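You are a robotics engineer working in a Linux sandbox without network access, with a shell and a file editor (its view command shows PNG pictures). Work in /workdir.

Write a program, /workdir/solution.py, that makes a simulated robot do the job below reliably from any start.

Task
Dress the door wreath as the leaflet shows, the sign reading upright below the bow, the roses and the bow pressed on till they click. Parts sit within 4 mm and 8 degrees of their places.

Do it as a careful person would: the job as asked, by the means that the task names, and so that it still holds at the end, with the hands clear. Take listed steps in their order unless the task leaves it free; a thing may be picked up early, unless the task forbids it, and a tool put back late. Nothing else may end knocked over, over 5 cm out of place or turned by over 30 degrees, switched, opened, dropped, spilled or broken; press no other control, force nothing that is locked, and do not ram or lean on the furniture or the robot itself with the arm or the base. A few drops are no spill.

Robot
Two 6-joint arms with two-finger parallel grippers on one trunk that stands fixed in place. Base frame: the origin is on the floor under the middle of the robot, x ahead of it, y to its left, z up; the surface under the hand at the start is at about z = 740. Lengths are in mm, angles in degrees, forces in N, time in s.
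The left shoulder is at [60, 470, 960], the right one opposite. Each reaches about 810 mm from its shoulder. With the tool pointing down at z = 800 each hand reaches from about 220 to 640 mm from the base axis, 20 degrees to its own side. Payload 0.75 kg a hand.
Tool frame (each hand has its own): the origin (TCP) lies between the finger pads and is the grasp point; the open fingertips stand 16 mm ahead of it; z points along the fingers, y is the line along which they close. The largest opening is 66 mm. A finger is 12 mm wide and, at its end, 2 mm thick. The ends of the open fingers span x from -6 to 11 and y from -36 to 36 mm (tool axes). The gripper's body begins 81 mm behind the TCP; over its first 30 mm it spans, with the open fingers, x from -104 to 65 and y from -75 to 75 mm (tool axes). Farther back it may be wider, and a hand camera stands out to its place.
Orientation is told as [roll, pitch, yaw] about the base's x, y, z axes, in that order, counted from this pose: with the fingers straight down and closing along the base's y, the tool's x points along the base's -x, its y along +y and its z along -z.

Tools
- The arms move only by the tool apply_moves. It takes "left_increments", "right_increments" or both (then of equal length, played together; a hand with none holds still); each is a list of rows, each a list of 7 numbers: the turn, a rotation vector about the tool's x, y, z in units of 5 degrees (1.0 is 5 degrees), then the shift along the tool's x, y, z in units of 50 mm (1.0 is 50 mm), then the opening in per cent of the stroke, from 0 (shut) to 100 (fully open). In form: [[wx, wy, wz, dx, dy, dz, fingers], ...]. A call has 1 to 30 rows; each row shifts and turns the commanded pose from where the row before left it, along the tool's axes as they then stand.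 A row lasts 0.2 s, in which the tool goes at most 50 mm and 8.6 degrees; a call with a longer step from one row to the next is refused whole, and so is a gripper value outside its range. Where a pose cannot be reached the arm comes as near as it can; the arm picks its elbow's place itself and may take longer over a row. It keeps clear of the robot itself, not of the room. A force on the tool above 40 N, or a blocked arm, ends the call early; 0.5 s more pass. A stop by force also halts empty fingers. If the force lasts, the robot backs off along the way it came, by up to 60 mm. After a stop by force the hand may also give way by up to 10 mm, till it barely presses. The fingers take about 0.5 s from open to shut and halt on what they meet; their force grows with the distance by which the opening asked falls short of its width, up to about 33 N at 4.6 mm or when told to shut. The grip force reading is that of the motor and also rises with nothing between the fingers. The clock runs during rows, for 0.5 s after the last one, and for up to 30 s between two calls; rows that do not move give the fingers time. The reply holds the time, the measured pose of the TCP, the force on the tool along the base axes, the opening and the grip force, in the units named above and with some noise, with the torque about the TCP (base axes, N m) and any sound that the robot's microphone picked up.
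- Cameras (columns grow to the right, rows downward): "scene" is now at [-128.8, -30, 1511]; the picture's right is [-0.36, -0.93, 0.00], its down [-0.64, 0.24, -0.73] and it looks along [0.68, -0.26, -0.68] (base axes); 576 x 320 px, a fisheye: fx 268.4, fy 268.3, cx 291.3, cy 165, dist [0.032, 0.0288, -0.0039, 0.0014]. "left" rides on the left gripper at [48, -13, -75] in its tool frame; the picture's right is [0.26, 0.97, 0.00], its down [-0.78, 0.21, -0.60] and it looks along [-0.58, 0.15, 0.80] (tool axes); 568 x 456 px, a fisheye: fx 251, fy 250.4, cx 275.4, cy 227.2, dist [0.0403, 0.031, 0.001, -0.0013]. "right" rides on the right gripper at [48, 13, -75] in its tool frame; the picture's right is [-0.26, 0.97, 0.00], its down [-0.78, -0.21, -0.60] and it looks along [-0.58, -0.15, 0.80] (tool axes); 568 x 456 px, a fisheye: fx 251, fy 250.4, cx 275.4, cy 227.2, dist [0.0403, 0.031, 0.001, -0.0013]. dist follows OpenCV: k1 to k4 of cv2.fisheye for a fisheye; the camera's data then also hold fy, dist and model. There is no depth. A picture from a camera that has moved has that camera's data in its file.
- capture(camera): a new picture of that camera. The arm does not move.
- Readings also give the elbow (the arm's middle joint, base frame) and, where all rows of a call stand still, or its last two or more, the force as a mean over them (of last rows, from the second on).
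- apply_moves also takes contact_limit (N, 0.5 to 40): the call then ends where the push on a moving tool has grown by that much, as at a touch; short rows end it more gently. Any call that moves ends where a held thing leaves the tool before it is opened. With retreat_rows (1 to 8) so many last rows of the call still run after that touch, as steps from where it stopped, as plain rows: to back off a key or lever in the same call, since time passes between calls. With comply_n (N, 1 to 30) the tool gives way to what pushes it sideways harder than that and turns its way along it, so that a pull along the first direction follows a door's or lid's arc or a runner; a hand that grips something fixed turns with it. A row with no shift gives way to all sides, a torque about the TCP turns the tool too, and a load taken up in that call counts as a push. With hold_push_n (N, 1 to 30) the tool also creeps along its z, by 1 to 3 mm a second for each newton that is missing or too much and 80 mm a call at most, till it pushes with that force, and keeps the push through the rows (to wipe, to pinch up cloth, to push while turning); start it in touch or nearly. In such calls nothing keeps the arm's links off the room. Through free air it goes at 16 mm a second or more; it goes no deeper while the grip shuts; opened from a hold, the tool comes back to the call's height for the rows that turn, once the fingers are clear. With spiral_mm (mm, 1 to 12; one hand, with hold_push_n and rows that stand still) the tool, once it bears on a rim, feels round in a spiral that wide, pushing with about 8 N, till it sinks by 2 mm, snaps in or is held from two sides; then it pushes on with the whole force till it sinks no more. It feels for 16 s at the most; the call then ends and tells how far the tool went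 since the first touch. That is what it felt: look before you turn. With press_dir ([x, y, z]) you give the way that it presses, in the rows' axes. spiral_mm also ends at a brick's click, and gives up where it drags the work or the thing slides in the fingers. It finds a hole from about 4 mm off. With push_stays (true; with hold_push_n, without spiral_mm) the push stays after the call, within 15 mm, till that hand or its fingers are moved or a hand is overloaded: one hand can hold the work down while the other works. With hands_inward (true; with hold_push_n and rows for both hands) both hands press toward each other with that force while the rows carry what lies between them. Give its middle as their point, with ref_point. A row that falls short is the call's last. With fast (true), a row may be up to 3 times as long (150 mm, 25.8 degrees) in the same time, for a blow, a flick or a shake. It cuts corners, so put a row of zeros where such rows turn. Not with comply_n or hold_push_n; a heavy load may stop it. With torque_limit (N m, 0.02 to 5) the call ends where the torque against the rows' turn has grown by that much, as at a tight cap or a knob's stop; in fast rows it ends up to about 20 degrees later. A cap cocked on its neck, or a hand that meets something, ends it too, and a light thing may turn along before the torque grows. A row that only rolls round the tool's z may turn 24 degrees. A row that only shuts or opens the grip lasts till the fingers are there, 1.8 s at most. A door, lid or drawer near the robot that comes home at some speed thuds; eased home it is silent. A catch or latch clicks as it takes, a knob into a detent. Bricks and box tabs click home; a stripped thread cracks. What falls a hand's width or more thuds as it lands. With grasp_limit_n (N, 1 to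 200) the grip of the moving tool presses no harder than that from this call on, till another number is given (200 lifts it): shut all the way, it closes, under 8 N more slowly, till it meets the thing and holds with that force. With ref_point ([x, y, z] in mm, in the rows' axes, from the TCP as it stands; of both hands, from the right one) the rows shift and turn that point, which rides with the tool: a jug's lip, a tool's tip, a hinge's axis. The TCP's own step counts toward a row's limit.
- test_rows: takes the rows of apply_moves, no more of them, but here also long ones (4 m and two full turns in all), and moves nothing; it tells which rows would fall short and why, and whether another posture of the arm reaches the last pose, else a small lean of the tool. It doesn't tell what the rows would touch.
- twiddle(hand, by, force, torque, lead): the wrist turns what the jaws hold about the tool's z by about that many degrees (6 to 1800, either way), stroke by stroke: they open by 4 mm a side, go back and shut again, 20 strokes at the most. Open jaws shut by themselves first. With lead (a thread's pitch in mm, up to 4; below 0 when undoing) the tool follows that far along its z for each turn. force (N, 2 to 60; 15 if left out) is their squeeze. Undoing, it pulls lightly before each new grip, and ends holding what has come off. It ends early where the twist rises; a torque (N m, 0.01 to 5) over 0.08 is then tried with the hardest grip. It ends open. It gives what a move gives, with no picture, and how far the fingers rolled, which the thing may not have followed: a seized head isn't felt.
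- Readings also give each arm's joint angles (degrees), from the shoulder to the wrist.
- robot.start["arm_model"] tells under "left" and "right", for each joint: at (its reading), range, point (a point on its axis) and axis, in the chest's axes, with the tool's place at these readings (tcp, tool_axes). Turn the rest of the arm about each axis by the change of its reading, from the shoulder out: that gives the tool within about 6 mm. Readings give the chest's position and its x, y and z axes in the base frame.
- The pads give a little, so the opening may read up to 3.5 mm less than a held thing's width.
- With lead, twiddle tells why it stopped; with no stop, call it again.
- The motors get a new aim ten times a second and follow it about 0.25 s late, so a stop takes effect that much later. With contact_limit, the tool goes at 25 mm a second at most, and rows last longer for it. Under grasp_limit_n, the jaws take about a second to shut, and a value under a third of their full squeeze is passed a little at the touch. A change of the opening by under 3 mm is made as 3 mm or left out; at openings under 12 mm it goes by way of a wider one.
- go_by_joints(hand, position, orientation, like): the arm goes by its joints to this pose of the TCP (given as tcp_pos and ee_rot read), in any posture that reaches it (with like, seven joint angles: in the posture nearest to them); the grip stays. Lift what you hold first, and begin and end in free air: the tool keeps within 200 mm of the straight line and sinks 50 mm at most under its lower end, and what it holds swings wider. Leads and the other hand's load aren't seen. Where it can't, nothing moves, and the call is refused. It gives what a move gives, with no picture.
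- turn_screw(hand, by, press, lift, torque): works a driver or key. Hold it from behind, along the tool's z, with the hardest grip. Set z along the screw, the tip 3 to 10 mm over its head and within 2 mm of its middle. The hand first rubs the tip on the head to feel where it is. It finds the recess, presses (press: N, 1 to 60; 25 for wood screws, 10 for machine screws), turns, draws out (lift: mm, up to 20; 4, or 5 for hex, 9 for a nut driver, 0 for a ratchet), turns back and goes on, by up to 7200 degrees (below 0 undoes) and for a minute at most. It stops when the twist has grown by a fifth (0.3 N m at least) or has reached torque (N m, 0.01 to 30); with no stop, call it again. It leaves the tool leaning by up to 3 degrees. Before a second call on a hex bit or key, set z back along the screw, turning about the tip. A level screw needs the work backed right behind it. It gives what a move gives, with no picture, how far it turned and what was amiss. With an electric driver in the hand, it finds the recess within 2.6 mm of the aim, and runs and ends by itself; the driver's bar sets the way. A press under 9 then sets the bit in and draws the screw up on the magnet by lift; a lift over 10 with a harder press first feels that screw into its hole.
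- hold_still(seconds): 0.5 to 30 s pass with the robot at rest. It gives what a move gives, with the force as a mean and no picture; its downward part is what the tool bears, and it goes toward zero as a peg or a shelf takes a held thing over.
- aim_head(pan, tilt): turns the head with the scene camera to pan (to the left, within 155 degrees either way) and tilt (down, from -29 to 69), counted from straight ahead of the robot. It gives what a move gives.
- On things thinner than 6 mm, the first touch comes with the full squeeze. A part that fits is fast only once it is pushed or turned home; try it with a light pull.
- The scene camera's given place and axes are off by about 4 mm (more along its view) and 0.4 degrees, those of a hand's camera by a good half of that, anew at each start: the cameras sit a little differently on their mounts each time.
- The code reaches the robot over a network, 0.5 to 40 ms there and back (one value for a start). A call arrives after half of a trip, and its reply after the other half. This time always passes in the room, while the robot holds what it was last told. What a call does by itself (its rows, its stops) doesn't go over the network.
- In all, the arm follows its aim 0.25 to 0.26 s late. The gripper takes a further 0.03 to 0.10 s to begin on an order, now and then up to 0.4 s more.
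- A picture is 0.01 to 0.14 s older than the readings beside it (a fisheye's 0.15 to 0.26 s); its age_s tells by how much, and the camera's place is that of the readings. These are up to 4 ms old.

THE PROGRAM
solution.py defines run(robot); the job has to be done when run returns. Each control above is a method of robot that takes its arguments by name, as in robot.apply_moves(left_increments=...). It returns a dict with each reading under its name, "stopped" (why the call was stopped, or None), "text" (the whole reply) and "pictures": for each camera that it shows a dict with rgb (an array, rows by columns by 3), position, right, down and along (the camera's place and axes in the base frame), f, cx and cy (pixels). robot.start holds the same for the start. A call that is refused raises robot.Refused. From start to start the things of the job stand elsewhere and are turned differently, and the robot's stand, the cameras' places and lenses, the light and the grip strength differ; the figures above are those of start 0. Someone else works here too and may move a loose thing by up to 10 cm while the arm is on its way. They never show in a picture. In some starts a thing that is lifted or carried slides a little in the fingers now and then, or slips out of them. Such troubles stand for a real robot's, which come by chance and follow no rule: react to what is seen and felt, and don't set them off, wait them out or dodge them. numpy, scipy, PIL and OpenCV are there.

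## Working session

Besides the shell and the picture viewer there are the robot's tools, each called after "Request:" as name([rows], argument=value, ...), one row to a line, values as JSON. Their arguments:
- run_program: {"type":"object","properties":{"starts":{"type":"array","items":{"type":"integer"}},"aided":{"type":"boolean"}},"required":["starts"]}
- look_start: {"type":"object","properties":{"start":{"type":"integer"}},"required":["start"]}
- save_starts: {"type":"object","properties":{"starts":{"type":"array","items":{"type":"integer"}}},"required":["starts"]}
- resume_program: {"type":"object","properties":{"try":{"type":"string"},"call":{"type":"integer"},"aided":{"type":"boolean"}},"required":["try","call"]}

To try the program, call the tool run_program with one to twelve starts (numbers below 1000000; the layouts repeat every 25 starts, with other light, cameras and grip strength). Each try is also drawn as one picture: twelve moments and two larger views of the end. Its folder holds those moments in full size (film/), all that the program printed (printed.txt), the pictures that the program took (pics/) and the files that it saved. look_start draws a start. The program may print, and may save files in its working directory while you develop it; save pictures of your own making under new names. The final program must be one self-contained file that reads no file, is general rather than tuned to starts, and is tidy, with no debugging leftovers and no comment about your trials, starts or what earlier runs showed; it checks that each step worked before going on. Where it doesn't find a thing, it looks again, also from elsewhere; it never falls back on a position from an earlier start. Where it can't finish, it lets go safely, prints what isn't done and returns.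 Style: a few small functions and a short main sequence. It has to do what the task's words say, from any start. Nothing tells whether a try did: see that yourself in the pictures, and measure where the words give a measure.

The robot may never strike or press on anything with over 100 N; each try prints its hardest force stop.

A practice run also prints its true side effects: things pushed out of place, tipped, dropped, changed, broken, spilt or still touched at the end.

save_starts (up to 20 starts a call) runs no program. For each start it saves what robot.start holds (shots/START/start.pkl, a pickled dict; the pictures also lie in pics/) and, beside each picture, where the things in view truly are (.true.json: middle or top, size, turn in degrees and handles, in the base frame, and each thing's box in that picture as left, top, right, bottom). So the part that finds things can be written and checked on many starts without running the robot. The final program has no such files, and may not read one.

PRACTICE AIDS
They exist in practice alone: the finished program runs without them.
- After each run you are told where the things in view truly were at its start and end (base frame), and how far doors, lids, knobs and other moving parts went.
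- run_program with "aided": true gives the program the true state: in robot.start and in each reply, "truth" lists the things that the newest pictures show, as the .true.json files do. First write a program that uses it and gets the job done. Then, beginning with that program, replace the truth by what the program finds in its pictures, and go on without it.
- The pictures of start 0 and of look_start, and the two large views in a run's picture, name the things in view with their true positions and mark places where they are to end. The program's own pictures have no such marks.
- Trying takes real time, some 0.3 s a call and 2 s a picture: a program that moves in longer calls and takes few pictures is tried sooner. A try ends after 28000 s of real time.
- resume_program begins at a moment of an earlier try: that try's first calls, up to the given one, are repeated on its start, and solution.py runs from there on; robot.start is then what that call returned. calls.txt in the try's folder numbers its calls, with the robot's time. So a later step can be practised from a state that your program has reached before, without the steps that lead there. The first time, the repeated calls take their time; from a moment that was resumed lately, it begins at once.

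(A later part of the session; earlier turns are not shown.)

```bash
cd /workdir/dev; cat src/g_plan.py src/h_bench.py
```

```text
# ---------------------------------------------------------------- planning

SPINS, TILTS, HOVER = np.arange(0, 360, 6), np.arange(-90, 91, 5), 32
EASY, FAIR, HARD = 3, 8, 16  # bounds of strain


def grasps(kind):
    """Tool poses in a part's frame, by the direction and the amount of the hand's lean."""
    deep = kind.pinch - kind.grip
    points = np.c_[5 + 0.12 * np.clip(TILTS, -45, 45) * (not deep), 0 * TILTS, 16 - deep + 0 * TILTS]
    return leaning(kind.pinch * UP, SPINS[:, None], TILTS) @ shift(-points)


def opening(kind):
    return min(kind.width + 20, 66)


def hand_points(width):
    """Points that outline the fingers, the camera and the gripper's body."""
    rim = [(x, y, z) for x in (-104, -60, -20, 20, 65) for y in range(-75, 76, 25) for z in (-81, -111)
           if abs(y) == 75 or x in (-104, 65) or z == -81]
    return np.concatenate(finger_solids(width, 4)[:2] + [box((24, 34), (-width / 2 - 23, width / 2 + 23), (-54,)), rim])


def floor(board, points):
    return np.where((abs(apply(inverse(board), points)[..., :2]) < BOARD_HALF).all(-1), BOARD, TABLE)


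def strain(bench, arm, kind, poses, obstacles):
    """How awkward each tool pose is; infinite where it is out of reach or the hand would hit something."""
    margin = np.minimum(arm.margin(poses), arm.margin(shift(HOVER * UP) @ poses) + 3)
    cost, near = np.full(margin.shape, np.inf), (margin > 0.5) & (poses[..., 2, 2] < -0.5)
    points, q = apply(poses[near], hand_points(opening(kind))), arm.solve(poses[near])
    gap = np.full(len(points), 30.0)
    for x, y, radius, top in obstacles:
        gap = np.minimum(gap, np.maximum(np.hypot(points[..., 0] - x, points[..., 1] - y) - radius, points[..., 2] - top).min(1))
    low = (points[..., 2] - floor(bench.board, points)).min(1)
    x, y, z = np.moveaxis(apply(inverse(bench.board), points), -1, 0)
    beyond = np.maximum(np.minimum(x - 190 - z / 3, 330 - abs(y)), np.minimum(y - 430, 70 - z)).max(1, initial=0)
    cost[near] = (4 * np.exp(-margin[near] / 8) + 8 * np.exp(-margin[near] / 1.5) + np.exp(-(q[:, 4] - 12) / 12)
                  + (q[:, 3] / 110) ** 2 + (q[:, 5] / 160) ** 2 + np.minimum(beyond / 15, 3)
                  + np.where((gap > -1) & (low > -1), 6 * np.exp(-gap / 4) + 2 * np.exp(-low / 3), np.inf))
    return cost


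def table(bench, arm, kind, pose):
    """Strain of every grasp of a part at a pose."""
    cost, allowed = np.full((len(SPINS), len(TILTS)), np.inf), np.isin(SPINS, kind.spins)
    cost[allowed] = strain(bench, arm, kind, pose @ grasps(kind)[allowed], bench.obstacles(kind, pose))
    return cost + ((TILTS - 30) / 70) ** 2


def onward(bench, arm, kind, goal):
    """Strain of every grasp at a goal, with the part in whichever of its like turns is easiest."""
    cost = table(bench, arm, kind, goal)
    return np.min([np.roll(cost, angle // 6, 0) for angle in range(0, 360, kind.period)], 0)


def plays(bench, kind, pose):
    """(pose, cost) of the ways in which the fingers may come at a part: askew where it gives, higher where it lies flat."""
    pose = levelled(pose) if tilt_of(pose) < 7 else pose
    pose = shift(UP * max(0, floor(bench.board, pose[:3, 3]) + 1 - apply(pose, kind.grip * UP)[2])) @ pose
    angles = range(-kind.play, kind.play + 1, 10)
    return [(pose @ shift(kind.grip * UP, [0, a, b]) @ shift(-kind.grip * UP), (a * a + b * b) / 150) for a in angles for b in angles]


def best_grasp(bench, kind, pose, goals):
    """(arm, tool pose in the part's frame, grasp, strain) of the easiest way to take a part to one of the (goal, cost)."""
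    options = [(None, None, None, np.inf)]
    for arm in bench.arms:
        takings = [(aim, table(bench, arm, kind, aim) + extra) for aim, extra in plays(bench, kind, pose)]
        if min(cost.min() for _, cost in takings) < np.inf:
            bringing = np.min([onward(bench, arm, kind, goal) + extra for goal, extra in goals], 0)
            for aim, cost in takings:
                grasp = grasps(kind).reshape(-1, 4, 4)[(cost + bringing).argmin()]
                options.append((arm, inverse(pose) @ aim @ grasp, grasp, (cost + bringing).min()))
    return min(options, key=lambda option: option[-1])


def best_goal(bench, arm, goals):
    """(index, turn about its axis, strain) of the goal that is easiest for the part as it lies in the fingers."""
    turns = turn("z", np.arange(0, 360, arm.load.period))
    costs = np.array([strain(bench, arm, arm.load, goal @ turns @ inverse(arm.held), bench.obstacles(arm.load, goal)) + extra
                      for goal, extra in goals])
    index, like = np.unravel_index(costs.argmin(), costs.shape)
    return index, turns[like], costs.min()


def resting_places(bench, kind, attitude, near, count, keep_off=()):
    """Poses on free patches of the board near a place, for a part in an attitude and turned in various ways."""
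    places = grid([20, 0, 0], BOARD_HALF - kind.radius // 2 - [40, 20], 15).reshape(-1, 3)
    places, poses = apply(bench.board, places), []
    obstacles = np.r_[bench.obstacles(kind, attitude, np.inf), [[*bench.ring[:2, 3], 100, DISC], *keep_off, *bench.blocked]]
    lowest = apply(attitude, np.concatenate(kind.solids))[:, 2].min()
    centred = shift(-middle_of(kind, attitude) * [1, 1, 0] - lowest * UP) @ attitude
    for turned in turn("z", np.arange(0, 360 if tilt_of(attitude) > 10 else kind.period, 30)) @ centred:
        room = np.min([gaps(places + [x, y, 0], obstacles) - radius for x, y, radius, _ in cylinders([(kind, turned)])], 0)
        cost = np.where(room > 8, norm(places - near) - 3 * np.minimum(room, 30), np.inf)
        for _ in range(count):
            if np.isfinite(cost.min()):
                poses.append(shift(places[cost.argmin()]) @ turned)
                cost[norm(places - places[cost.argmin()]) < 80] = np.inf
    return poses


def stopovers(bench, kind, attitude, pose, seat):
    """(resting place, cost of going on from there to a seat), near the middle and near the part's present pose."""
    bringing = [onward(bench, arm, kind, seat) for arm in bench.arms]
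    nears = np.array([330, seat[1, 3] / 3, BOARD]), pose[:3, 3] * [0.8, 1, 1]
    return [(place, 2 + min(HARD, *((table(bench, arm, kind, place) + cost).min() for arm, cost in zip(bench.arms, bringing))))
            for near in nears for place in resting_places(bench, kind, attitude, near, 3)]


# --------------------------------------------------------------- the work bench

BOARD_PINS = [(x, y) for x in (-130, -45, 40) for y in (-190, -275, -360)] + [(133, -297)]
BATTENS = [(x, y) for x in range(-140, -89, 10) for y in (205, 325)]


class Bench:
    """What is known of the board, the ring, the parts on it and the loose parts."""

    def __init__(self, robot):
        self.robot, self.arms = robot, [Arm(robot, "right"), Arm(robot, "left")]
        self.board, self.ring, self.placed, self.sightings, self.blocked = None, None, [], [], []

    def nearest_arm(self, place):
        return min(self.arms, key=lambda arm: norm(arm.shoulder - place))

    def use(self, arm):
        """Send the other arm out of this one's way."""
        for other in self.arms:
            if other is not arm:
                other.home()
        return arm

    def seat(self, kind, pegs):
        return self.ring @ seat_on_ring(kind, pegs)

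    def missing(self, kind):
        return len(kind.seats) - sum(other is kind for other, _ in self.placed)

    def on_ring(self):
        return [(kind, self.seat(kind, pegs)) for kind, pegs in self.placed]

    def candidates(self, kind):
        """(rough pose, score) of what looks like a loose part of a kind, the surest first."""
        return sorted(((pose, score) for other, pose, score in self.sightings if other is kind), key=lambda found: -found[1])

    def loose(self):
        return [(kind, pose) for kind in LEAFLET_ORDER for pose, score in self.candidates(kind)[:self.missing(kind)] if score > SURE]

    def forget(self, kind, pose):
        self.sightings = [seen for seen in self.sightings if not same_part(kind, pose, *seen[:2])]

    def obstacles(self, kind, pose, within=200):
        """Cylinders around all else that stands near a part."""
        others = [part for part in self.loose() if not same_part(kind, pose, *part)] + self.on_ring()
        fixed = [(self.ring, 100 * heading(np.arange(0, 360, 15)), 22, DISC - 4), (self.ring, PEGS, 3, PEG_TOP),
                 (self.board, np.array(BOARD_PINS + BATTENS) @ np.eye(2, 3), 3, BOARD + 8)]
        rows = np.concatenate([cylinders(others)] + [[[x, y, radius, top] for x, y, _ in apply(frame, points)]
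                                                     for frame, points, radius, top in fixed])
        return rows[norm(rows[:, :2] - pose[:2, 3]) < within]

    def plausibility(self, kind, places):
        """Less than one on the ring and beyond the board's left, near and far edges, where other things are."""
        x, y, _ = np.moveaxis(apply(inverse(self.board), places), -1, 0)
        on_ring = abs(norm((places - self.ring[:3, 3])[..., :2]) - 100) < 45
        return np.where(on_ring & (kind is ROSETTE), 0.3, np.where(on_ring | (x > 190) & (y > -230) | (y > 420) | (x < -190), 0.5, 1))

    def note(self, arm, views):
        """Take in what an arm's survey shows."""
        self.follow_ring(views)
        region = grid(self.board[:3, 3] + [30, -270 * arm.side, 0], (300, 380))
        found = spot(views, region, self.plausibility, {kind: self.missing(kind) for kind in LEAFLET_ORDER}, self.on_ring())
        self.sightings = found + [(kind, pose, score) for kind, pose, score in self.sightings
                                  if arm.side * (pose[1, 3] - self.board[1, 3]) > 40
                                  and not any(same_part(kind, pose, *seen[:2]) for seen in found)]
        TRACE("note", arm.name, [(k.name[:3], *middle_of(k, p)[:2].round().astype(int).tolist(), round(float(s), 2)) for k, p, s in found if s > SURE])

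    def survey(self, arm, attempt=0):
        middle = self.board[:3, 3] + 10 * UP + 40 * min(attempt, 1) * heading(140 * attempt)
        self.note(arm, survey_views(self.use(arm), middle))

    def marks(self):
        """Solids on the ring, and the feature of each; of the loop only the eye stays put."""
        covered = {peg for _, pegs in self.placed for peg in pegs}
        marks = [(solid + PEGS[peg], whiteness) for peg in range(8) if peg not in covered for solid in PEG.solids]
        return tuple(zip(*marks, *((apply(seat_on_ring(kind, pegs), solid), kind.feature) for kind, pegs in self.placed
                                   for solid in kind.solids[:1 if kind is LOOP else None])))

    def follow_ring(self, views, least=FAINT):
        """Fit the ring's pose to the views; search for it where it is not at its last place."""
        marks = self.marks()

        def tried(place, yaw):
            return refine(views, *marks, shift([*place[:2], DISC]) @ turn("z", yaw), [5, 5, 1, 0.3, 0.3, 3], (12, 8, 5, 3, 3))

        pose, score = tried(self.ring[:3, 3], yaw_of(self.ring))
        if score < SURE:
            place = ring_centre(views, self.ring[:3, 3], 150)[0]
            turns = range(-49, 50, 7) if self.placed else range(-21, 22, 7)
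            pose, score = best([(pose, score + 0.05)] + [tried(place, yaw_of(self.ring) + angle) for angle in turns])
        TRACE("ring", round(score, 2), pose[:3, 3], round(yaw_of(pose), 1), (pose - self.ring)[:3, 3], ring=pose, draw=(views[-1:], marks[0], pose))
        if score < least:
            raise Trouble("the ring is not in sight")
        if score > FAINT:
            self.ring = pose

    def inspect(self, kind, guess, arm=None):
        """The pose of a part as close views show it near a guess, or None."""
        near = middle_of(kind, guess)
        arm = self.use(arm or self.nearest_arm(near))
        views = close_views(arm, near, 200 if kind is SIGN else 150)
        pose, score = recognise(kind, views, near)
        TRACE("inspect", kind.name, round(score, 2), pose[:3, 3], round(tilt_of(pose)), round(yaw_of(pose)), draw=(views, kind, pose), part=(kind, pose))
        self.forget(kind, guess)
        if score > FAINT:
            self.forget(kind, pose)
            self.sightings.append((kind, pose, 1))
            return pose


def same_part(kind, pose, other, other_pose):
    return kind is other and norm((middle_of(kind, pose) - middle_of(kind, other_pose))[:2]) < kind.radius + 10


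def scene_ring(robot):
    """The ring's middle as the head's camera shows it."""
    for pan, tilt in ((0, 48), (25, 40), (-25, 40)):
        robot.aim_head(pan=pan, tilt=tilt)
        robot.hold_still(seconds=0.5)
        centre, score = ring_centre([View(robot.capture(camera="scene")["pictures"]["scene"])], (490, 0), (250, 350))
        TRACE("scene", centre, score)
        if score > 0.08:
            return centre
    raise Trouble("the ring is not in sight")


def get_bearings(bench):
    """Calibrate both arms on the ring, bring them into one frame, and survey the table."""
    for arm in bench.arms:
        arm.home()
    rings, centre = {}, scene_ring(bench.robot)
    for attempt in range(8):
        arm = next((arm for arm in bench.arms if arm not in rings), None)
        if arm:
            views = ring_views(arm, centre)
            arm.home()
            errors, ring, scores = calibrate(arm, views, centre)
            before, centre = centre, scene_ring(bench.robot)
            TRACE("calibrate", arm.name, errors, np.round(scores, 2), ring[:3, 3])
            if norm(centre - before) > 8:
                rings = {}
            elif min(scores) > 0.3 - 0.07 * attempt:
                arm.errors, rings[arm] = errors, ring
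    if len(rings) < 2:
        raise Trouble("the arms could not be calibrated on the ring")
    right, left = bench.arms
    bench.ring = rings[right]
    left.base = bench.ring @ turn("z", 45 * np.rint((yaw_of(rings[left]) - yaw_of(bench.ring)) / 45)) @ inverse(rings[left])
    views = {arm: survey_views(bench.use(arm), centre - 15 * UP) for arm in bench.arms}
    bench.board = find_board(views[right] + views[left], centre)
    TRACE("board", bench.board[:3, 3], yaw_of(bench.board))
    for arm in bench.arms:
        bench.note(arm, views[arm])
```

```bash
cd /workdir/dev; cat src/c_fit.py src/d_kinds.py src/e_ring.py src/f_find.py; cat e13.py; cat mk.sh n.sh tries.py; cat ../tmp/sub.py
```

```text
# ----------------------------------------------------------- outline fitting

ROUGH = 0.03


def outline(project, solids, spacing=3.0):
    """Points on the outline of a union of convex solids, their outward normals in the picture, and their solids."""
    hulls = []
    for solid, pixels in zip(solids, np.split(project(np.concatenate(solids)), np.cumsum([len(s) for s in solids]))):
        order = cv2.convexHull(pixels.astype(np.float32), returnPoints=False)[:, 0]
        order = np.append(order, order[0])
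        sides = np.diff(pixels[order], axis=0)
        lengths = norm(sides) + 1e-9
        along, outward = np.append(0, np.cumsum(lengths)), sides[:, ::-1] * [1, -1] / lengths[:, None]
        stops = np.arange(0, along[-1], spacing)
        side = np.searchsorted(along, stops, "right") - 1
        share = ((stops - along[side]) / lengths[side])[:, None]
        hulls.append((solid[order[side]] * (1 - share) + solid[order[side + 1]] * share, outward[side],
                      pixels[order[side]] + sides[side] * share, outward, (pixels[order[:-1]] * outward).sum(1)))
    points, normals, pixels = (np.concatenate([hull[k] for hull in hulls]) for k in range(3))
    free = np.all([((pixels + 1.5 * normals) @ outward.T - levels).max(1) > 0.5 for *_, outward, levels in hulls], 0)
    return points[free], normals[free], np.repeat(range(len(hulls)), [len(hull[0]) for hull in hulls])[free]


def edges(view, features, pixels, normals, reach):
    """How far along each normal the thing seems to end, and how sure that is.

    Its edge is a change of colour with calm beyond it, or one at which the thing's feature falls."""
    steps = np.arange(-reach - 3, reach + 8)
    lines = pixels[:, None] + normals[:, None] * steps[:, None]
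    colour = sample(view.layer(np.sqrt), lines)
    inside = sum(sample(view.layer(feature), lines) * (features == feature)[:, None] for feature in set(features))
    change, at = norm(colour[:, 2:] - colour[:, :-2]), np.arange(2 * reach + 1) + 2
    before, peak, after = (change[:, at + k] for k in (-1, 0, 1))
    beyond = np.mean([change[:, at + k] for k in (3, 4, 5, 6)], 0)
    fall = ramp(inside[:, at - 1] - inside[:, at + 3], -0.15, 0.35)
    sure = (peak >= before) * (peak > after) * (peak / (peak + 0.04 + 3 * beyond) + peak / (peak + 0.04) * fall) / 2 * ramp(fall, -0.1, 0.2)
    best = np.arange(len(pixels)), np.argmax(sure * np.exp(-0.5 * (steps[at + 1] / reach) ** 2), 1)
    between = 0.5 * (before - after)[best] / np.minimum((before - 2 * peak + after)[best], -1e-6)
    return best[1] - reach + np.clip(between, -0.5, 0.5), sure[best]


def fit(views, solids, feature, place, sigma, reaches, start=None):
    """Parameters that lay the solids' outline on the edges in the views, and how well it then lies.

    place(parameters, view) is the pose of the solids in the camera's frame; sigma is each parameter's spread.
    The outline of a thick solid is only roughly known, so it counts less, the more so from close by."""
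    sigma, rough = np.array(sigma, float), ROUGH * np.array([np.ptp(solid, axis=0).min() for solid in solids])
    x, features = 0 * sigma if start is None else start, np.broadcast_to(feature, len(solids))
    for reach in reaches:
        rows = [np.zeros((0, len(x) + len(views) + 3))]
        for view, bias in zip(views, 0.3 * np.eye(len(views))):
            pose = place(x, view)
            points, normals, owners = outline(lambda p: view.lens(apply(pose, p)), solids)
            pixels, *moved = view.lens(apply(np.array([pose] + [place(x + step, view) for step in np.diag(sigma) / 100]), points))
            slopes = 100 * ((moved - pixels) * normals).sum(2).T
            doubt = 3 * rough[owners] ** 2 * (view.focus[0] / norm(apply(pose, points))) ** 3
            found = np.c_[slopes, np.tile(bias, (len(pixels), 1)), np.transpose(edges(view, features[owners], pixels, normals, reach)), doubt]
            rows.append(found[sample(view.clear, pixels)[0] > 0.9])
        rows = np.concatenate(rows)
        slope, (miss, sure, doubt) = rows[:, :-3], rows[:, -3:].T
        pull, left = np.r_[-x / sigma, np.zeros(len(views))], miss
        for scale in (1, 0.5, 0.3, 0.3):
            trust = sure ** 2 / (0.5 + doubt / 2) / (1 + left ** 2 / ((scale * reach) ** 2 + doubt / 8))
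            step = np.linalg.solve(slope.T @ (slope * trust[:, None]) + np.eye(len(pull)), slope.T @ (trust * miss) + pull)
            left = miss - slope @ step
        x = x + step[:len(x)] * sigma
    return x, np.sum(sure * np.exp(-left ** 2 / (6 + doubt / 8))) / (len(left) + 15)


def refine(views, solids, feature, pose, sigma, reaches=(8, 5, 3, 3), frame=None):
    """The pose, shifted along and turned about the axes of a frame, that fits the views best, and how well."""
    frame = shift(pose[:3, 3]) if frame is None else frame
    eyes, local = {view: inverse(view.pose) @ frame for view in views}, inverse(frame) @ pose
    x, score = fit(views, solids, feature, lambda x, view: eyes[view] @ shift(x[:3], x[3:]) @ local, sigma, reaches)
    return frame @ shift(x[:3], x[3:]) @ local, score


def best(tries):
    """The try with the highest score, which is its last item."""
    return max(tries, key=lambda found: found[-1])


# ------------------------------------------------------------------- parts
# A part's frame lies at the foot of its hole, with x toward the top of the wreath.

PEGS = 100 * heading(45 * np.arange(8))
PEG_NAMES = ("top", "top left", "left", "bottom left", "bottom", "bottom right", "right", "top right")


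def peg_solids():
    return [lathe([(3.2, 0), (3.2, 10)], 12), lathe([(2.1, 10), (2.1, 17), (1.1, 20)], 12), lathe([(9.2, 0), (9.2, -1.2)])]


def rose_solids(wide, high):
    bloom = lathe([(9.3, 10), (18.3, 13.9), (23.5, 21.8), (26.2, 32), (25.4, 39), (14.9, 42.2)])
    return [bloom * [wide, wide, high], lathe([(6.5, 0), (6.5, 10)], 12)]


def rosette_solids():
    half = np.array([(7, 3, 2.4), (14, 9, 4.5), (22, 12.4, 6.3), (30, 12.3, 6.8), (38, 8.3, 5.6), (44.7, 0, 3.4)])
    return [apply(turn("z", 72 * k - 90), np.r_[half, half * [1, -1, 1]]) for k in range(5)] + [lathe([(8, 0), (8, 10)], 16)]


def bow_solids():
    angle = np.arange(12) * np.pi / 6
    out, up = np.sin(angle / 2), np.sin(angle)
    half = [np.concatenate([apply(turn("z", swing), np.c_[length * out, side * (5 + 3.5 * out), 18.3 + height * up])
                            for side in (-1, 1)]) for swing, length, height in ((73, 40.4, 7), (102.2, 34.6, 8.1))]
    half.append(np.array([(-5, 0, 18.6), (-4, 7, 18.6), (-37, 25, 9.7), (-44, 10, 10.3)]))
    return half + [solid * [1, -1, 1] for solid in half] + [lathe([(4, 17), (6.5, 22), (4, 28)], 8), lathe([(6.5, 0), (6.5, 14)], 12)]


def loop_solids():
    return [lathe([(7.8, 0), (7.8, 10.4)], 16), box((6, 26), (-3.6, 3.6), (0, 3)), lathe([(23.6, 0.2), (23.6, 2.2)], 32) + [47, 0, 0]]


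def wire_score(figured):
    return 2 * (around(figured, 25, 19) - around(figured, 14) - around(figured, 38, 30))


def plate_score(figured, grey, crimson):
    plate = figured + grey
    shape = np.max([oblong(plate, (21, 114), yaw) - oblong(plate, (39, 132), yaw) for yaw in range(0, 180, 6)], 0)
    return 2 * shape * ramp(around(crimson, 21), 0, 0.12)


def rests(*tilts):
    """Ways to lie: for each tilt, given as (degrees, toward, step of yaw, period of yaw), a stack of all its yaws."""
    return [turn("z", np.arange(0, period, step) + toward) @ turn("y", tilt) @ turn("z", -toward) for tilt, toward, step, period in tilts]


@dataclass(eq=False)
class Kind:
    """What the parts of one sort have in common."""
    name: str
    solids: list  # its shape, as convex point sets
    feature: callable  # what tells it from its background
    bulk: list  # (x, y, radius, top) of upright cylinders that hold it
    grip: float  # height at which the finger tips hold it
    width: float  # its width there
    seats: tuple = ()  # the pegs that each part goes on
    middle: tuple = (0, 0, 0)  # the point at which it is spotted
    radius: float = 0  # about how far it reaches from there
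    clues: tuple = ()  # features whose overhead images go into score
    score: callable = None
    rests: tuple = ()  # orientations in which it may lie
    period: int = 360  # degrees after which it looks the same
    spins: tuple = tuple(range(0, 360, 6))  # directions in which the hand may lean over it
    play: int = 0  # degrees by which closing fingers may straighten it
    clicks: bool = False

    @property
    def pinch(self):
        """Height at which the pads bear; a rose lies deeper between them than the flat parts do."""
        return self.grip + 13 * (self.width > 40)


ROSETTE = Kind("leaf rosette", rosette_solids(), greenness, [(0, 0, 42, 6), (0, 0, 8, 10)], grip=5.5, width=15,
               seats=((5,), (7,), (3,), (1,)), middle=(0, 0, 5), radius=42, clues=(greenness,),
               score=lambda green: around(green, 36), rests=rests((0, 0, 12, 72)), period=72)
SIGN = Kind("sign", [box((-20, 20), (-112, 112), (0.8, 4.5))], greyness, [(0, y, 23, 5) for y in range(-96, 97, 32)],
            grip=-3, width=39, seats=((2, 6),), middle=(0, 0, 4), radius=110, clues=(novelty, greyness, ink),
            score=plate_score, rests=rests((0, 0, 6, 180)), spins=(90, 270))
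LOOP = Kind("hanging loop", loop_solids(), novelty, [(0, 0, 8, 10), (47, 0, 25, 3)], grip=4.5, width=15,
            seats=((0,),), middle=(47, 0, 2), radius=30, clues=(novelty,), score=wire_score, rests=rests((0, 0, 15, 360)),
            spins=tuple(6 * round(22.5 * flat / 6) for flat in range(16)))
RED = Kind("red rose", rose_solids(1, 1), redness, [(0, 0, 27, 43)], grip=19, width=51,
           seats=((1,), (3,), (7,), (5,)), middle=(0, 0, 25), radius=27, clues=(redness,), score=lambda red: around(red, 21),
           rests=rests((0, 0, 1, 1), (56, 0, 30, 360)), period=6, clicks=True)
WHITE = Kind("white rose", rose_solids(0.87, 0.965), petals, [(0, 0, 24, 41)], grip=18, width=44,
             seats=((2,), (4,), (6,)), middle=(0, 0, 24), radius=24, clues=(petals,),
             score=lambda grey: around(grey, 19) - 0.5 * around(grey, 42, 32), rests=RED.rests, period=6, clicks=True)
BOW = Kind("bow", bow_solids(), goldness, [(-4, 0, 43, 27)], grip=19.5, width=14,
           seats=((0,),), middle=(-6, 0, 16), radius=42, clues=(ribbon,), score=lambda gold: 1.5 * around(gold, 27),
           rests=rests((0, 0, 20, 360), (46, 0, 20, 360), (30, 105, 20, 360), (30, -105, 20, 360)),
           spins=(90, 270), play=30, clicks=True)
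PEG = Kind("peg", peg_solids(), whiteness, [], grip=12.5, width=4.5)
LEAFLET_ORDER = (ROSETTE, SIGN, LOOP, RED, WHITE, BOW)


def seat_on_ring(kind, pegs):
    return shift(PEGS[list(pegs)].mean(0) + 11.5 * kind.clicks * UP)


def middle_of(kind, pose):
    return apply(pose, kind.middle)


def cylinders(parts):
    """(x, y, radius, top) of upright cylinders that hold these (kind, pose)."""
    rows = [[*apply(pose, (x, y, top / 2))[:2], radius, apply(pose, lathe([(0, top), (radius, top / 2)]) + [x, y, 0])[:, 2].max()]
            for kind, pose in parts for x, y, radius, top in kind.bulk]
    return np.reshape(rows, (-1, 4))


def gaps(places, obstacles):
    """Level distance from each place to the nearest cylinder."""
    return (norm(places[..., None, :2] - obstacles[:, :2]) - obstacles[:, 2]).min(-1, initial=np.inf)


# -------------------------------------------------------------------- ring

ERROR_SIGMA = [1.5, 1, 1, 3, 2, 3, 2, 2, 2, 0.3, 0.3, 0.3, 0.3, 0.3, 0.3]


def ring_centre(views, near, half):
    """Middle of the best ring of leaves on the table, and how much of it shows."""
    places = grid([*near[:2], 770], half)
    green, = overhead(views, places, greenness)
    score = around(green, 122, 78) - 0.5 * around(green, 55)
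    return peak(places + (DISC - 770) * UP, score)


def spot_pegs(view, near):
    """Bearings and pixels of the white peg discs, found without trusting the camera's pose."""
    centre = ring_centre([view], near, 190)[0] + UP
    places = grid(centre, 150, 1.5)
    white, clear = (sample(image, view.project(places)) for image in (view.colour.min(2), view.clear))
    spots = (blur(white, 3) - blur(white, 9)) * (blur(clear, 4) > 0.97) * (abs(norm(places - centre) - 100) < 18)
    peaks = places[(spots == cv2.dilate(spots, np.ones((21, 21)))) & (spots > 0.45 * spots.max())]
    angles = bearing(peaks - centre)
    regular = abs(wrap(angles - peg_phase(angles), 45)) < 9
    return angles[regular], view.project(peaks[regular])


def peg_phase(angles):
    return np.degrees(np.angle(np.exp(8j * np.radians(angles)).sum())) / 8


def calibrate(arm, views, near):
    """The arm's errors and the bare ring's pose that agree best with the views, and each view's agreement."""
    spots = [spot_pegs(view, near) for view in views]
    yaw = peg_phase(np.concatenate([angles for angles, _ in spots]))
    sigma, solids = np.r_[6, 6, 10, ERROR_SIGMA], [solid + peg for peg in PEGS for solid in peg_solids()]

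    def ring(x):
        return shift(near + [x[0], x[1], 0]) @ turn("z", yaw + x[2])

    def place(x, view):
        return inverse(arm.eye(view.joints, x[3:])) @ ring(x)

    def cost(x):
        misses = [view.lens(apply(place(x, view), PEGS[np.rint((angles - yaw) / 45).astype(int) % 8] + UP)) - pixels
                  for view, (angles, pixels) in zip(views, spots)]
        return np.r_[np.concatenate(misses).ravel() / 2, x / sigma]

    x = least_squares(cost, least_squares(cost, 0 * sigma, loss="soft_l1").x, loss="cauchy").x
    x, _ = fit(views, solids, whiteness, place, sigma, (4, 3, 2, 2), x)
    return x[3:], ring(x), [fit([view], solids, whiteness, lambda _, v: place(x, v), [1], [2])[1] for view in views]


def viewpoint(arm, target, azimuth, tilt, distance, sight=(-0.33, 0.1, 0.94), lowest=855):
    """A reachable tool pose from which the hand camera sees a target along a line of sight, or None."""
    pose = leaning([0, 0, 0], azimuth, tilt)
    ray = pose[:3, :3] @ (np.array(sight) * [1, -arm.side, 1])
    poses = shift(target - np.outer(distance + np.arange(0, 250, 10), ray) - pose[:3, :3] @ arm.mount[:3, 3]) @ pose
    return next(iter(poses[(poses[:, 2, 3] >= lowest) & (arm.margin(poses) > 0)]), None)


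def ring_views(arm, centre):
    """Pictures of the ring from postures that differ enough to tell the joints' errors apart."""
    views, toward = [], bearing(centre - arm.shoulder)
    for swing, tilt, spin, aside, distance in [(0, 10, 0, 0, 300), (-45, 20, -10, -40, 220), (-35, 35, 25, 30, 180),
                                               (0, 35, -30, 0, 170), (35, 35, -20, -30, 180), (45, 20, 10, 40, 220),
                                               (25, 5, 20, 0, 200), (-25, 5, -20, 0, 200), (0, 25, 0, 0, 150)]:
        for short in range(0, 200, 30):
            target = centre + aside * heading(toward + 90) - short * heading(toward)
            pose = viewpoint(arm, target, toward + swing, tilt, distance)
            if pose is not None and arm.margin(pose @ turn("z", spin)) > 0:
                arm.travel(pose @ turn("z", spin))
                views.append(arm.look())
                break
    return views


def views_of(arm, targets, distance, **sight):
    """A picture of each (target, swing, tilt); the hand swings less, or stays short of it, where it must."""
    views = []
    for target, swing, tilt in targets:
        toward = bearing(target - arm.shoulder)
        poses = (viewpoint(arm, target - short * heading(toward), toward + swing * share, tilt + 12 * (1 - share), distance, **sight)
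                 for short in range(0, 200, 25) for share in (1, 0.6))
        pose = next((pose for pose in poses if pose is not None), None)
        if pose is not None:
            arm.travel(pose)
            views.append(arm.look())
    return views


def survey_views(arm, middle):
    """Pictures of the arm's half of the table, taken past the finger tips."""
    stops = [(-140, 420, 5), (110, 400, 15), (110, 220, 15), (-140, 230, 5), (-120, 30, 10), (80, 30, 20)]
    return views_of(arm, [(middle + [x, -arm.side * y, 0], 0, tilt) for x, y, tilt in stops], 290, sight=(-0.12, 0, 1))


def close_views(arm, target, distance=150):
    return views_of(arm, [(target, swing, tilt) for swing, tilt in ((-40, 20), (40, 20), (0, 5))], distance)


# ----------------------------------------------------------- finding the parts

BOARD_HALF = np.array([180, 400])
SURE, FAINT = 0.42, 0.25  # scores of a fit or a sighting


def tilt_of(pose):
    return arccos(pose[..., 2, 2])


def yaw_of(pose):
    return bearing(pose[..., :2, 0] + pose[..., 1::-1, 1] * [1, -1])


def levelled(pose, point=(0, 0, 0)):
    """The pose set upright about one of its points."""
    return shift(apply(pose, point)) @ turn("z", yaw_of(pose)) @ shift(-np.array(point))


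def find_board(views, near):
    places = grid([*near[:2], BOARD], (330, 560))
    wood, = overhead(views, places, warmth)
    yaw, middle, _ = best((yaw, *peak(places, oblong(wood, BOARD_HALF, yaw) - 0.6 * oblong(wood, BOARD_HALF + 30, yaw)))
                          for yaw in range(-15, 16, 3))
    top = box(*np.outer(BOARD_HALF, (-1, 1)), (0,))
    return refine(views, [top], warmth, shift(middle) @ turn("z", yaw), [6, 6, 0.01, 0.01, 0.01, 2], (10, 6, 4))[0]


def fitted(kind, views, pose, reaches=(6, 4, 3, 3), spread=6):
    """The pose of a part, refined from a guess, and how well it fits."""
    lean = 1 if kind.clicks and tilt_of(pose) < 10 else 5
    return refine(views, kind.solids, kind.feature, pose, [spread] * 3 + [lean, lean, 1.6 * spread], reaches,
                  shift(middle_of(kind, pose)))


def squeezed(kind, held, grasp):
    """A part's pose in the tool's frame once the pads have closed on it: midway between them and square to them."""
    pinch, along = apply(held, kind.pinch * UP), held[:3, :3] @ np.cross(UP, grasp[:3, 1])
    square = along * [1, 0, 1]
    return shift(pinch * [1, 0, 1], np.degrees(np.cross(along, square / norm(square)))) @ shift(-pinch) @ held


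def in_hand(glances, kind, grasped):
    """The pose of a held part in the tool's frame. All glances come from one side, so it stays close to the grasp."""
    sigma = np.array([1.1, 0.7, 1.1, *((0.7, 2, 0.7) if kind is SIGN else (3, 0.8, 3))]) / np.sqrt(len(glances))
    pose, score = refine(glances, kind.solids, kind.feature, grasped, sigma, frame=shift(apply(grasped, kind.pinch * UP)))
    TRACE("in_hand", kind.name, round(score, 2), (pose - grasped)[:3, 3], rotvec(pose @ inverse(grasped)), draw=(glances[-1:], kind, pose))
    return pose


def right_way_up(views, sign):
    """The sign's pose with the bulk of its lettering, the small letters, in its lower half."""
    writing, = overhead(views, apply(sign, grid([0, 0, 4.5], (14, 70), 1)), ink)
    return sign if writing[:10].mean() > writing[-10:].mean() else sign @ turn("z", 180)


def recognise(kind, views, near):
    """The pose of the part of this kind near a place, and how well it fits the close views."""
    levels = [grid(near + rise * UP, 2 * kind.radius + 30) for rise in (-9, -3, 3, 9, 17, 25)]
    middle, clue = best(peak(places, kind.score(*overhead(views, places, *kind.clues)) - ramp(norm(places - near), 20, 120))
                        for places in levels)
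    tries = []
    for attitudes in kind.rests:
        rough = [fitted(kind, views, pose, (12, 8, 4)) for pose in shift(middle) @ attitudes @ shift(-np.array(kind.middle))]
        tries += [fitted(kind, views, shift(nudge) @ pose, (8, 5, 3, 3)) for pose, _ in sorted(rough, key=lambda found: -found[1])[:3]
                  for nudge in 7 * np.r_[np.eye(3), -np.eye(3), [[0, 0, 0]]]]
    pose, score = best((pose, score - 0.03 * (tilt_of(pose) > 25)) for pose, score in tries)
    if kind.clicks and tilt_of(pose) < (15 if kind is BOW else 30):
        pose, score = fitted(kind, views, levelled(pose, kind.middle))
    return right_way_up(views, pose) if kind is SIGN else pose, min(score, clue)


def spot(views, region, weight, missing, known):
    """(kind, rough pose, score) of what looks like the missing parts; the places of other parts count less."""
    sightings, known = [], list(known)
    for kind in filter(missing.get, (RED, ROSETTE, SIGN, BOW, WHITE, LOOP)):
        places = region + (kind.middle[2] - 2 + 10 * (kind is SIGN)) * UP
        score = weight(kind, places) * kind.score(*overhead(views, places, *kind.clues))
        for other, pose in known:
            taken = gaps(places, cylinders([(other, pose)])) < 15
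            score = np.where(taken, 0 if other is kind else np.minimum(score, FAINT + 0.05 * score), score)
        for count in range(missing[kind] + 2):
            place, value = peak(places, score)
            score = score * (norm(places - place) > 1.5 * kind.radius)
            sightings.append((kind, shift(place - kind.middle), value if count < missing[kind] else min(value, SURE)))
        known += [(kind, pose) for other, pose, value in sightings if other is kind and value > SURE]
    return [sighting for sighting in sightings if sighting[2] > FAINT]


GRIP_FORCE=200
def main(robot):
    bench=KEEP['bench']=Bench(robot); get_bearings(bench); draw_ring(bench,np.array([330,0]))
    rng=np.random.default_rng(int(robot.start['left_tcp_pos'][0]*10)); OUT=[]
    def truth(arm,kind,pegs):
        robot.capture(camera=arm.name); T=STATE['truth']; R=STATE['ring']
        seat=R@turn('z',45*np.rint((yaw_of(bench.ring)-yaw_of(R))/45))@seat_on_ring(kind,pegs); c=[t for t in T if KN.get(t['name']) is kind and t['foot_top_z'][1]>815]
        t=min(c,key=lambda t:norm(np.array(t['centre'][:2])-seat[:2,3])); return np.array(t['centre'])-seat[:3,3]-(21.8 if kind is RED else 20.3)*UP,t['tilt'],seat[:3,3]
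    for kind,peg in [(WHITE,2),(RED,1),(WHITE,4),(RED,7),(WHITE,6),(RED,3)]:
        pegs=(peg,)
        try:
            pose=find(bench,kind,0); arm,goals=carry(bench,kind,pose,[[(bench.seat(kind,pegs),0)]]); _,like,cost=best_goal(bench,arm,goals)
            arm.travel(arm.raised(bench.seat(kind,pegs)@like@inverse(arm.held))); views=[arm.look()]; bench.follow_ring(views,False)
            for trial in range(10):
                method=['wipe','wipe','spiral','wipe','plain'][trial%5]
                steer(arm,lifted(bench.seat(kind,pegs)@like,18.5),2); seat=aim(bench,arm,pegs,like,views)
                out=bearing(seat[:3,3]-arm.shoulder); F=turn('z',out)[:3,:3]
                inj=rng.normal(0,[1.3,1,0]); seat=shift(F@inj)@seat; at=lambda a,c,z: shift(F@[a,c,z+9.5])@seat
                a0={'wipe':-3.5,'plain':-1.5,'spiral':0}[method]
                steer(arm,at(a0,0,5)); e0,t0,s0=truth(arm,kind,pegs); zs=[]; note=''
                def now(): return F.T@(arm.tool()@arm.held-at(0,0,0))[:3,3]
                h=now()
                if method=='plain': sink(arm,at(a0,0,-9.5)); zs.append(now())
                elif method=='wipe':
                    for a,c in[(-3.5,0),(-3,2.5),(-2,-2.5),(-1,2.5),(0,-2.5),(1,2.5),(2,-2.5),(3,2.5)]:
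                        sink(arm,at(a,c,-7)); zs.append(now())
                        if zs[-1][2]<-3 or zs[-1][2]<zs[0][2]-2: break
                else:
                    sink(arm,at(0,0,0)); zs.append(now()); d=(arm.tool()[:3,:3].T@-UP).tolist()
                    r=robot.apply_moves(**{arm.name+'_increments':[[0,0,0,0,0,0,0]]*3},hold_push_n=5,spiral_mm=4,press_dir=d); arm.read(r); zs.append(now())
                    note=str(r['stopped'])+'|'.join(l for l in r['text'].split('\n') if not l.startswith(('left','right','time','chest','head','stops')))
                    arm.sent=arm.forward(arm.joints+DROOP); arm.way=np.zeros(6)
                e1,t1,s1=truth(arm,kind,pegs)
                OUT.append(dict(kind=kind.name,peg=peg,method=method,e0=F.T@e0-h*[1,1,0],h=h,e1=F.T@e1,t0=t0,t1=t1,ring=F.T@(s1-s0),zs=np.array(zs),note=note,clicked=arm.clicked,inj=inj)); pickle.dump(OUT,open('out.pkl','wb'))
                if arm.clicked or t1>5: break
                arm.line(lifted(arm.tool(),(seat-arm.tool()@arm.held)[2,3]+18.5),5,free=False)
            if arm.clicked: release(arm,kind); bench.placed.append((kind,pegs))
            else: let_go(bench)
        except Trouble as t:
            TRACE('TROUBLE',t); let_go(bench)
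#!/bin/bash
cd /workdir; cat dev/src/[a-w]_*.py dev/src/x_log.py "$@" > solution.py; python3 -m py_compile solution.py
#!/bin/bash
# usage: n.sh run start from to [regex]
awk -v a=$3 -v b=$4 'match($0,/^\[[0-9]+\]/){n=substr($0,2,RLENGTH-2)+0} n>=a&&n<=b' /workdir/runs/$(printf %03d $1)_start$2/notes.txt | tr -s ' ' | sed 's/\[ /[/g; s/ \]/]/g; s/hanging loop/loop/; s/leaf rosette/rosette/; s/\. / /g; s/\.\]/]/g' | grep -E "${5:-.}" | cut -c1-${W:-170}
import sys,re,glob,numpy as np
run=int(sys.argv[1]); only=sys.argv[2] if len(sys.argv)>2 else ''
def vec(s): return np.array(s.split(),float)
tot={}
for d in sorted(glob.glob(f'/workdir/runs/{run:03d}_start*')):
    cur=None; rows=[]
    for l in open(d+'/notes.txt'):
        m=re.match(r'\[(\d+)\] (.*)',l)
        if not m: continue
        n,t=m.groups()
        if t.startswith('grab'): cur=dict(n=n,kind=t[5:8],tries=[],end=''); rows.append(cur)
        elif cur is None: continue
        elif t.startswith('hover'):
            v=re.findall(r'\[([-\d. e+]+)\]',t); q=vec(v[1]); e=None
            if len(v)>2: e=vec(v[2]); tilt=re.search(r'tilt (\d+)',t)[1]
            cur['tries'].append(f"({e[0]:.0f},{e[1]:.0f},z{e[2]-vec(v[0])[2]:.0f},t{tilt})" if e is not None else '()'); cur.setdefault('q',q)
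        elif t.startswith('sink'): cur['tries'][-1]+=f"{float(t.split()[1]):.0f}"
        elif t.startswith('slide'): cur['tries'][-1]+='s'
        elif t.startswith('press'): cur['tries'][-1]+='p' if 'False' in t else 'P'
        elif t.startswith('check'): cur['end']='OK'
        elif t.startswith('TROUBLE') and not cur['end']: cur['end']='FAIL'
    for r in rows:
        if r['tries']:
            tot.setdefault(r['kind'],[]).append(len(r['tries']) if r['end']=='OK' else 0)
            if only=='all' or only and r['kind'] in only or not only and (len(r['tries'])>1 or r['end']!='OK'): print(d.split('start')[1],r['n'],r['kind'],r['q'].astype(int).tolist(),' '.join(r['tries'][:4]),len(r['tries']),r['end'])
for k,v in tot.items(): print(k,''.join(map(str,v)))
def sub(f,a,b,n=1):
    s=open('/workdir/dev/src/'+f).read(); assert a in s,(f,a); open('/workdir/dev/src/'+f,'w').write(s.replace(a,b) if n==0 else s.replace(a,b,n))
def between(f,a,b,new):
    s=open('/workdir/dev/src/'+f).read(); i=s.index(a); j=s.index(b,i) if b else len(s); open('/workdir/dev/src/'+f,'w').write(s[:i]+new+s[j:])
```

```bash
cd /workdir; python3 dev/tries.py 24 leasighan | cut -c1-170 | tail -50; for s in runs/024_start*; do echo $s; grep -h -E "check (sign|hang)" $s/notes.txt | cut -c1-150; done
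```

```text
0 202 lea [64, 53, 56, 2, 36, -5] (-1,-1,z0,t1)-3s 1 OK
0 307 lea [49, 62, 50, 48, 22, -59] (-0,-2,z0,t0)0ss 1 OK
0 388 lea [57, 42, 71, 1, 61, -2] (0,-1,z0,t0)2s 1 OK
0 470 lea [43, 45, 70, 19, 37, -34] (0,-0,z-1,t1)-2s 1 OK
0 555 sig [49, 52, 59, 25, 47, -53] (0,0,z0,t0)1ssss 1 OK
0 643 han [46, 52, 54, -10, 55, 18] (2,-1,z-2,t1)0s 1 OK
1 281 lea [56, 47, 65, 0, 43, 9] (1,1,z1,t1)1s 1 OK
1 359 lea [40, 59, 50, 37, 35, -47] (1,-0,z-1,t1)2s 1 OK
1 435 lea [48, 36, 82, 5, 57, -8] (-1,1,z0,t0)-0s 1 OK
1 513 lea [41, 44, 71, -13, 44, 39] (1,-1,z-1,t0)-0s 1 OK
1 594 sig [43, 51, 57, 19, 58, -48] (1,0,z-1,t0)1ss 1 OK
1 707 han [40, 59, 47, 7, 44, -21] (1,-1,z-0,t2)-1s 1 OK
12 200 lea [58, 50, 59, 11, 46, -19] (2,-1,z0,t0)-0s 1 OK
12 281 lea [45, 60, 48, 32, 33, -43] (1,-0,z-0,t0)6 (2,-2,z-0,t1)8 (-1,2,z-2,t3)0s 3 OK
12 344 lea [42, 45, 68, -1, 46, -3] (-0,-1,z-1,t1)0s 1 OK
12 391 lea [42, 45, 69, -1, 44, -3] (1,1,z-1,t1)-0s 1 OK
12 471 lea [53, 38, 79, 2, 57, -3] (1,-2,z-1,t1)1s 1 OK
12 554 lea [40, 44, 71, 12, 40, -23] (2,-1,z-1,t0)0s 1 OK
12 640 sig [46, 50, 62, 22, 50, -51] (1,0,z0,t0)3sss 1 OK
2 229 lea [60, 54, 54, 15, 47, -35] (-1,0,z0,t0)-1s 1 OK
2 314 lea [49, 60, 53, 50, 21, -61] (-0,-1,z1,t0)5sssss (2,-2,z0,t0)8 (-2,2,z0,t0)5s 3 OK
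2 417 lea [57, 43, 71, -2, 64, 14] (-0,-0,z-1,t0)-1s 1 OK
2 496 lea [44, 48, 64, 7, 45, -17] (-0,-1,z-1,t1)3ss 1 OK
2 581 sig [49, 52, 59, 26, 50, -57] (-1,1,z1,t1)1s 1 OK
2 661 han [41, 51, 57, 6, 51, -12] (0,0,z-1,t1)0s 1 OK
3 285 lea [61, 42, 73, -6, 47, 16] (1,0,z0,t1)1s 1 OK
3 368 lea [51, 51, 62, -10, 34, 16] (0,-1,z-1,t0)6 (2,-2,z-3,t4)-1s 2 OK
3 505 lea [52, 28, 98, -5, 46, 21] (0,-1,z-1,t0)0s 1 OK
3 704 lea [30, 45, 66, -1, 66, 15] ()11 ()9 (-5,1,z-1,t1)9 (-3,5,z-2,t1)10 5 OK
3 793 lea [31, 40, 77, 0, 50, 2] (1,0,z-2,t1)-0s 1 OK
3 875 sig [38, 45, 68, 9, 56, -36] (1,-1,z-1,t0)2sssss (-1,-1,z2,t0)2sssss (-2,2,z1,t0)2sssss (4,-1,z2,t0)6 7 FAIL
5 173 lea [40, 40, 92, 61, 59, -117] (-0,-0,z-1,t0)-0s 1 OK
5 253 lea [53, 51, 61, -10, 32, 16] (1,-1,z-1,t0)-0ss 1 OK
5 307 lea [45, 42, 76, -1, 39, 5] (0,-0,z-1,t1)1s 1 OK
5 353 lea [44, 44, 69, 1, 48, -3] (-1,1,z-1,t1)0s 1 OK
5 432 lea [40, 32, 97, 38, 51, -103] (-0,-1,z0,t0)2s 1 OK
5 484 lea [52, 34, 86, 0, 58, 8] (2,-0,z-2,t1)-1s 1 OK
5 562 lea [42, 48, 61, 1, 59, -1] (0,-2,z-2,t1)-1s 1 OK
5 607 lea [42, 42, 74, -3, 42, 3] (1,-0,z-1,t0)-0s 1 OK
5 688 sig [49, 50, 58, 8, 63, -47] (1,-2,z-2,t1)0ss 1 OK
5 770 han [47, 56, 51, -4, 45, 10] (1,0,z-3,t2)-0s 1 OK
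lea 1111111113111113111215111111111
sig 111101
han 1111
red 2131241211114111
whi 000111000000000311311
bow 2001
runs/024_start0
[599] check sign 0.74 [-0.1 -1.2  0.3] 2.7 0.1 ringerr [-7.2  4.7] 0.4 parterr [-7.3  4.5  1.3] T 0 yaw 0 #76
[679] check hanging loop 0.42 [-1.3  0.5  2. ] 10.2 -0.5 ringerr [-6.6  5.1] 0.0 parterr [-8.5  6.4 12. ] T 9 yaw 0 #90
runs/024_start1
[633] check sign 0.73 [-0.3 -0.1  0.5] 1.9 -0.1 ringerr [ 6.6 12.2] 1.4 parterr [ 7.4 12.1  1.2] T 0 yaw 1 #80
[741] check hanging loop 0.46 [-0.3 -0.9  1.9] 10.6 2.9 ringerr [ 7.7 12.4] 1.4 parterr [ 7.5 13.5 12.9] T 9 yaw 1 #96
runs/024_start12
[681] check sign 0.77 [-0.2 -0.5  0.5] 1.0 0.0 ringerr [-5.   2.5] -0.5 parterr [-6.2  3.1  1.6] T 0 yaw 0 #98
runs/024_start2
[618] check sign 0.8 [-0.1  0.5  0.2] 1.4 -0.1 ringerr [ 0.7 -2.9] -0.6 parterr [ 1.6 -3.5 -0.7] T 0 yaw -1 #80
[695] check hanging loop 0.4 [ 0.5 -0.2  1.3] 7.5 0.5 ringerr [ 0.2 -3. ] -0.6 parterr [ 0.3 -5.3 10.7] T 8 yaw 0 #94
runs/024_start3
runs/024_start5
[725] check sign 0.79 [-0.1  0.1  0.3] 1.5 0.0 ringerr [-2.4  4.8] 0.5 parterr [-2.4  5.   0.3] T 0 yaw 1 #112
[809] check hanging loop 0.37 [-0.4 -1.3  3.1] 8.9 -4.0 ringerr [-2.3  4.3] 1.1 parterr [-2.2  5.1 14.6] T 10 yaw 1 #126
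```

```bash
cd /workdir; python3 dev/tries.py 24 sig | cut -c1-200; python3 dev/tries.py 24 han | cut -c1-200; python3 dev/tries.py 24 bow | cut -c1-200; cat tmp/r2.py; ls runs | tail -30
```

```text
0 555 sig [49, 52, 59, 25, 47, -53] (0,0,z0,t0)1ssss 1 OK
1 594 sig [43, 51, 57, 19, 58, -48] (1,0,z-1,t0)1ss 1 OK
12 640 sig [46, 50, 62, 22, 50, -51] (1,0,z0,t0)3sss 1 OK
2 581 sig [49, 52, 59, 26, 50, -57] (-1,1,z1,t1)1s 1 OK
3 875 sig [38, 45, 68, 9, 56, -36] (1,-1,z-1,t0)2sssss (-1,-1,z2,t0)2sssss (-2,2,z1,t0)2sssss (4,-1,z2,t0)6 7 FAIL
5 688 sig [49, 50, 58, 8, 63, -47] (1,-2,z-2,t1)0ss 1 OK
lea 1111111113111113111215111111111
sig 111101
han 1111
red 2131241211114111
whi 000111000000000311311
bow 2001
0 643 han [46, 52, 54, -10, 55, 18] (2,-1,z-2,t1)0s 1 OK
1 707 han [40, 59, 47, 7, 44, -21] (1,-1,z-0,t2)-1s 1 OK
2 661 han [41, 51, 57, 6, 51, -12] (0,0,z-1,t1)0s 1 OK
5 770 han [47, 56, 51, -4, 45, 10] (1,0,z-3,t2)-0s 1 OK
lea 1111111113111113111215111111111
sig 111101
han 1111
red 2131241211114111
whi 000111000000000311311
bow 2001
0 1803 bow [38, 52, 54, 20, 59, -69] (-4,2,z-2,t1)10 (1,0,z-2,t1)2ppP 2 OK
5 1489 bow [45, 51, 58, 8, 38, -50] ()4ppppp ()7 ()-0ppppp ()3ppppp 7 FAIL
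5 1656 bow [38, 55, 52, 37, 49, -62] (-2,-1,z-2,t0)7 (0,2,z-2,t0)8 (-0,-5,z-6,t8)10 (-4,-2,z-8,t10)8 7 FAIL
5 1789 bow [38, 56, 51, 37, 50, -62] (-0,-0,z-2,t0)3pppP 1 OK
lea 1111111113111113111215111111111
sig 111101
han 1111
red 2131241211114111
whi 000111000000000311311
bow 2001
exec(open('/workdir/dev/lib.py').read())
def truepose(t):
    k=KN[t['name']]; p=tpose(t)
    return k,p
def layout(n):
    T=truth0(n); b=Bench.__new__(Bench); b.arms=[Arm(Rb(shot(0)),a) for a in('right','left')]; b.board=tboard(n); b.board[2,3]=BOARD
    r=[t for t in T if 'vine' in t['name']][0]; b.ring=shift([*r['centre'][:2],DISC])@turn('z',r['yaw']+90); b.placed=[]; b.blocked=[]
    b.sightings=[(*truepose(t),1) for t in T if t['name'] in KN]; b.tilts=[t['tilt'] for t in T if t['name'] in KN]; return b
if __name__=='__main__':
  for n in range(25):
    b=layout(n); row=[]
    for (k,p,_),tl in zip(b.sightings,b.tilts):
        c=[min(table(b,a,k,aim).min()+e for aim,e in plays(b,k,p)) for a in b.arms]
        if min(c)>5: row.append(f'{k.name[:3]}{p[:2,3].round()} yaw{yaw_of(p):.0f} T{tl} {min(c):.1f}')
    print(n,len(b.sightings),'board',b.board[:2,3],'ring',b.ring[:2,3],row)
021_start0
021_start1
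021_start10
021_start11
021_start2
021_start3
021_start4
021_start5
021_start6
021_start7
021_start8
021_start9
022_start7
023_start0
023_start13
023_start16
023_start21
023_start3
023_start5
023_start8
024_start0
024_start1
024_start12
024_start2
024_start3
024_start5
025_start0
025_start7
025_start9
026_start1
```

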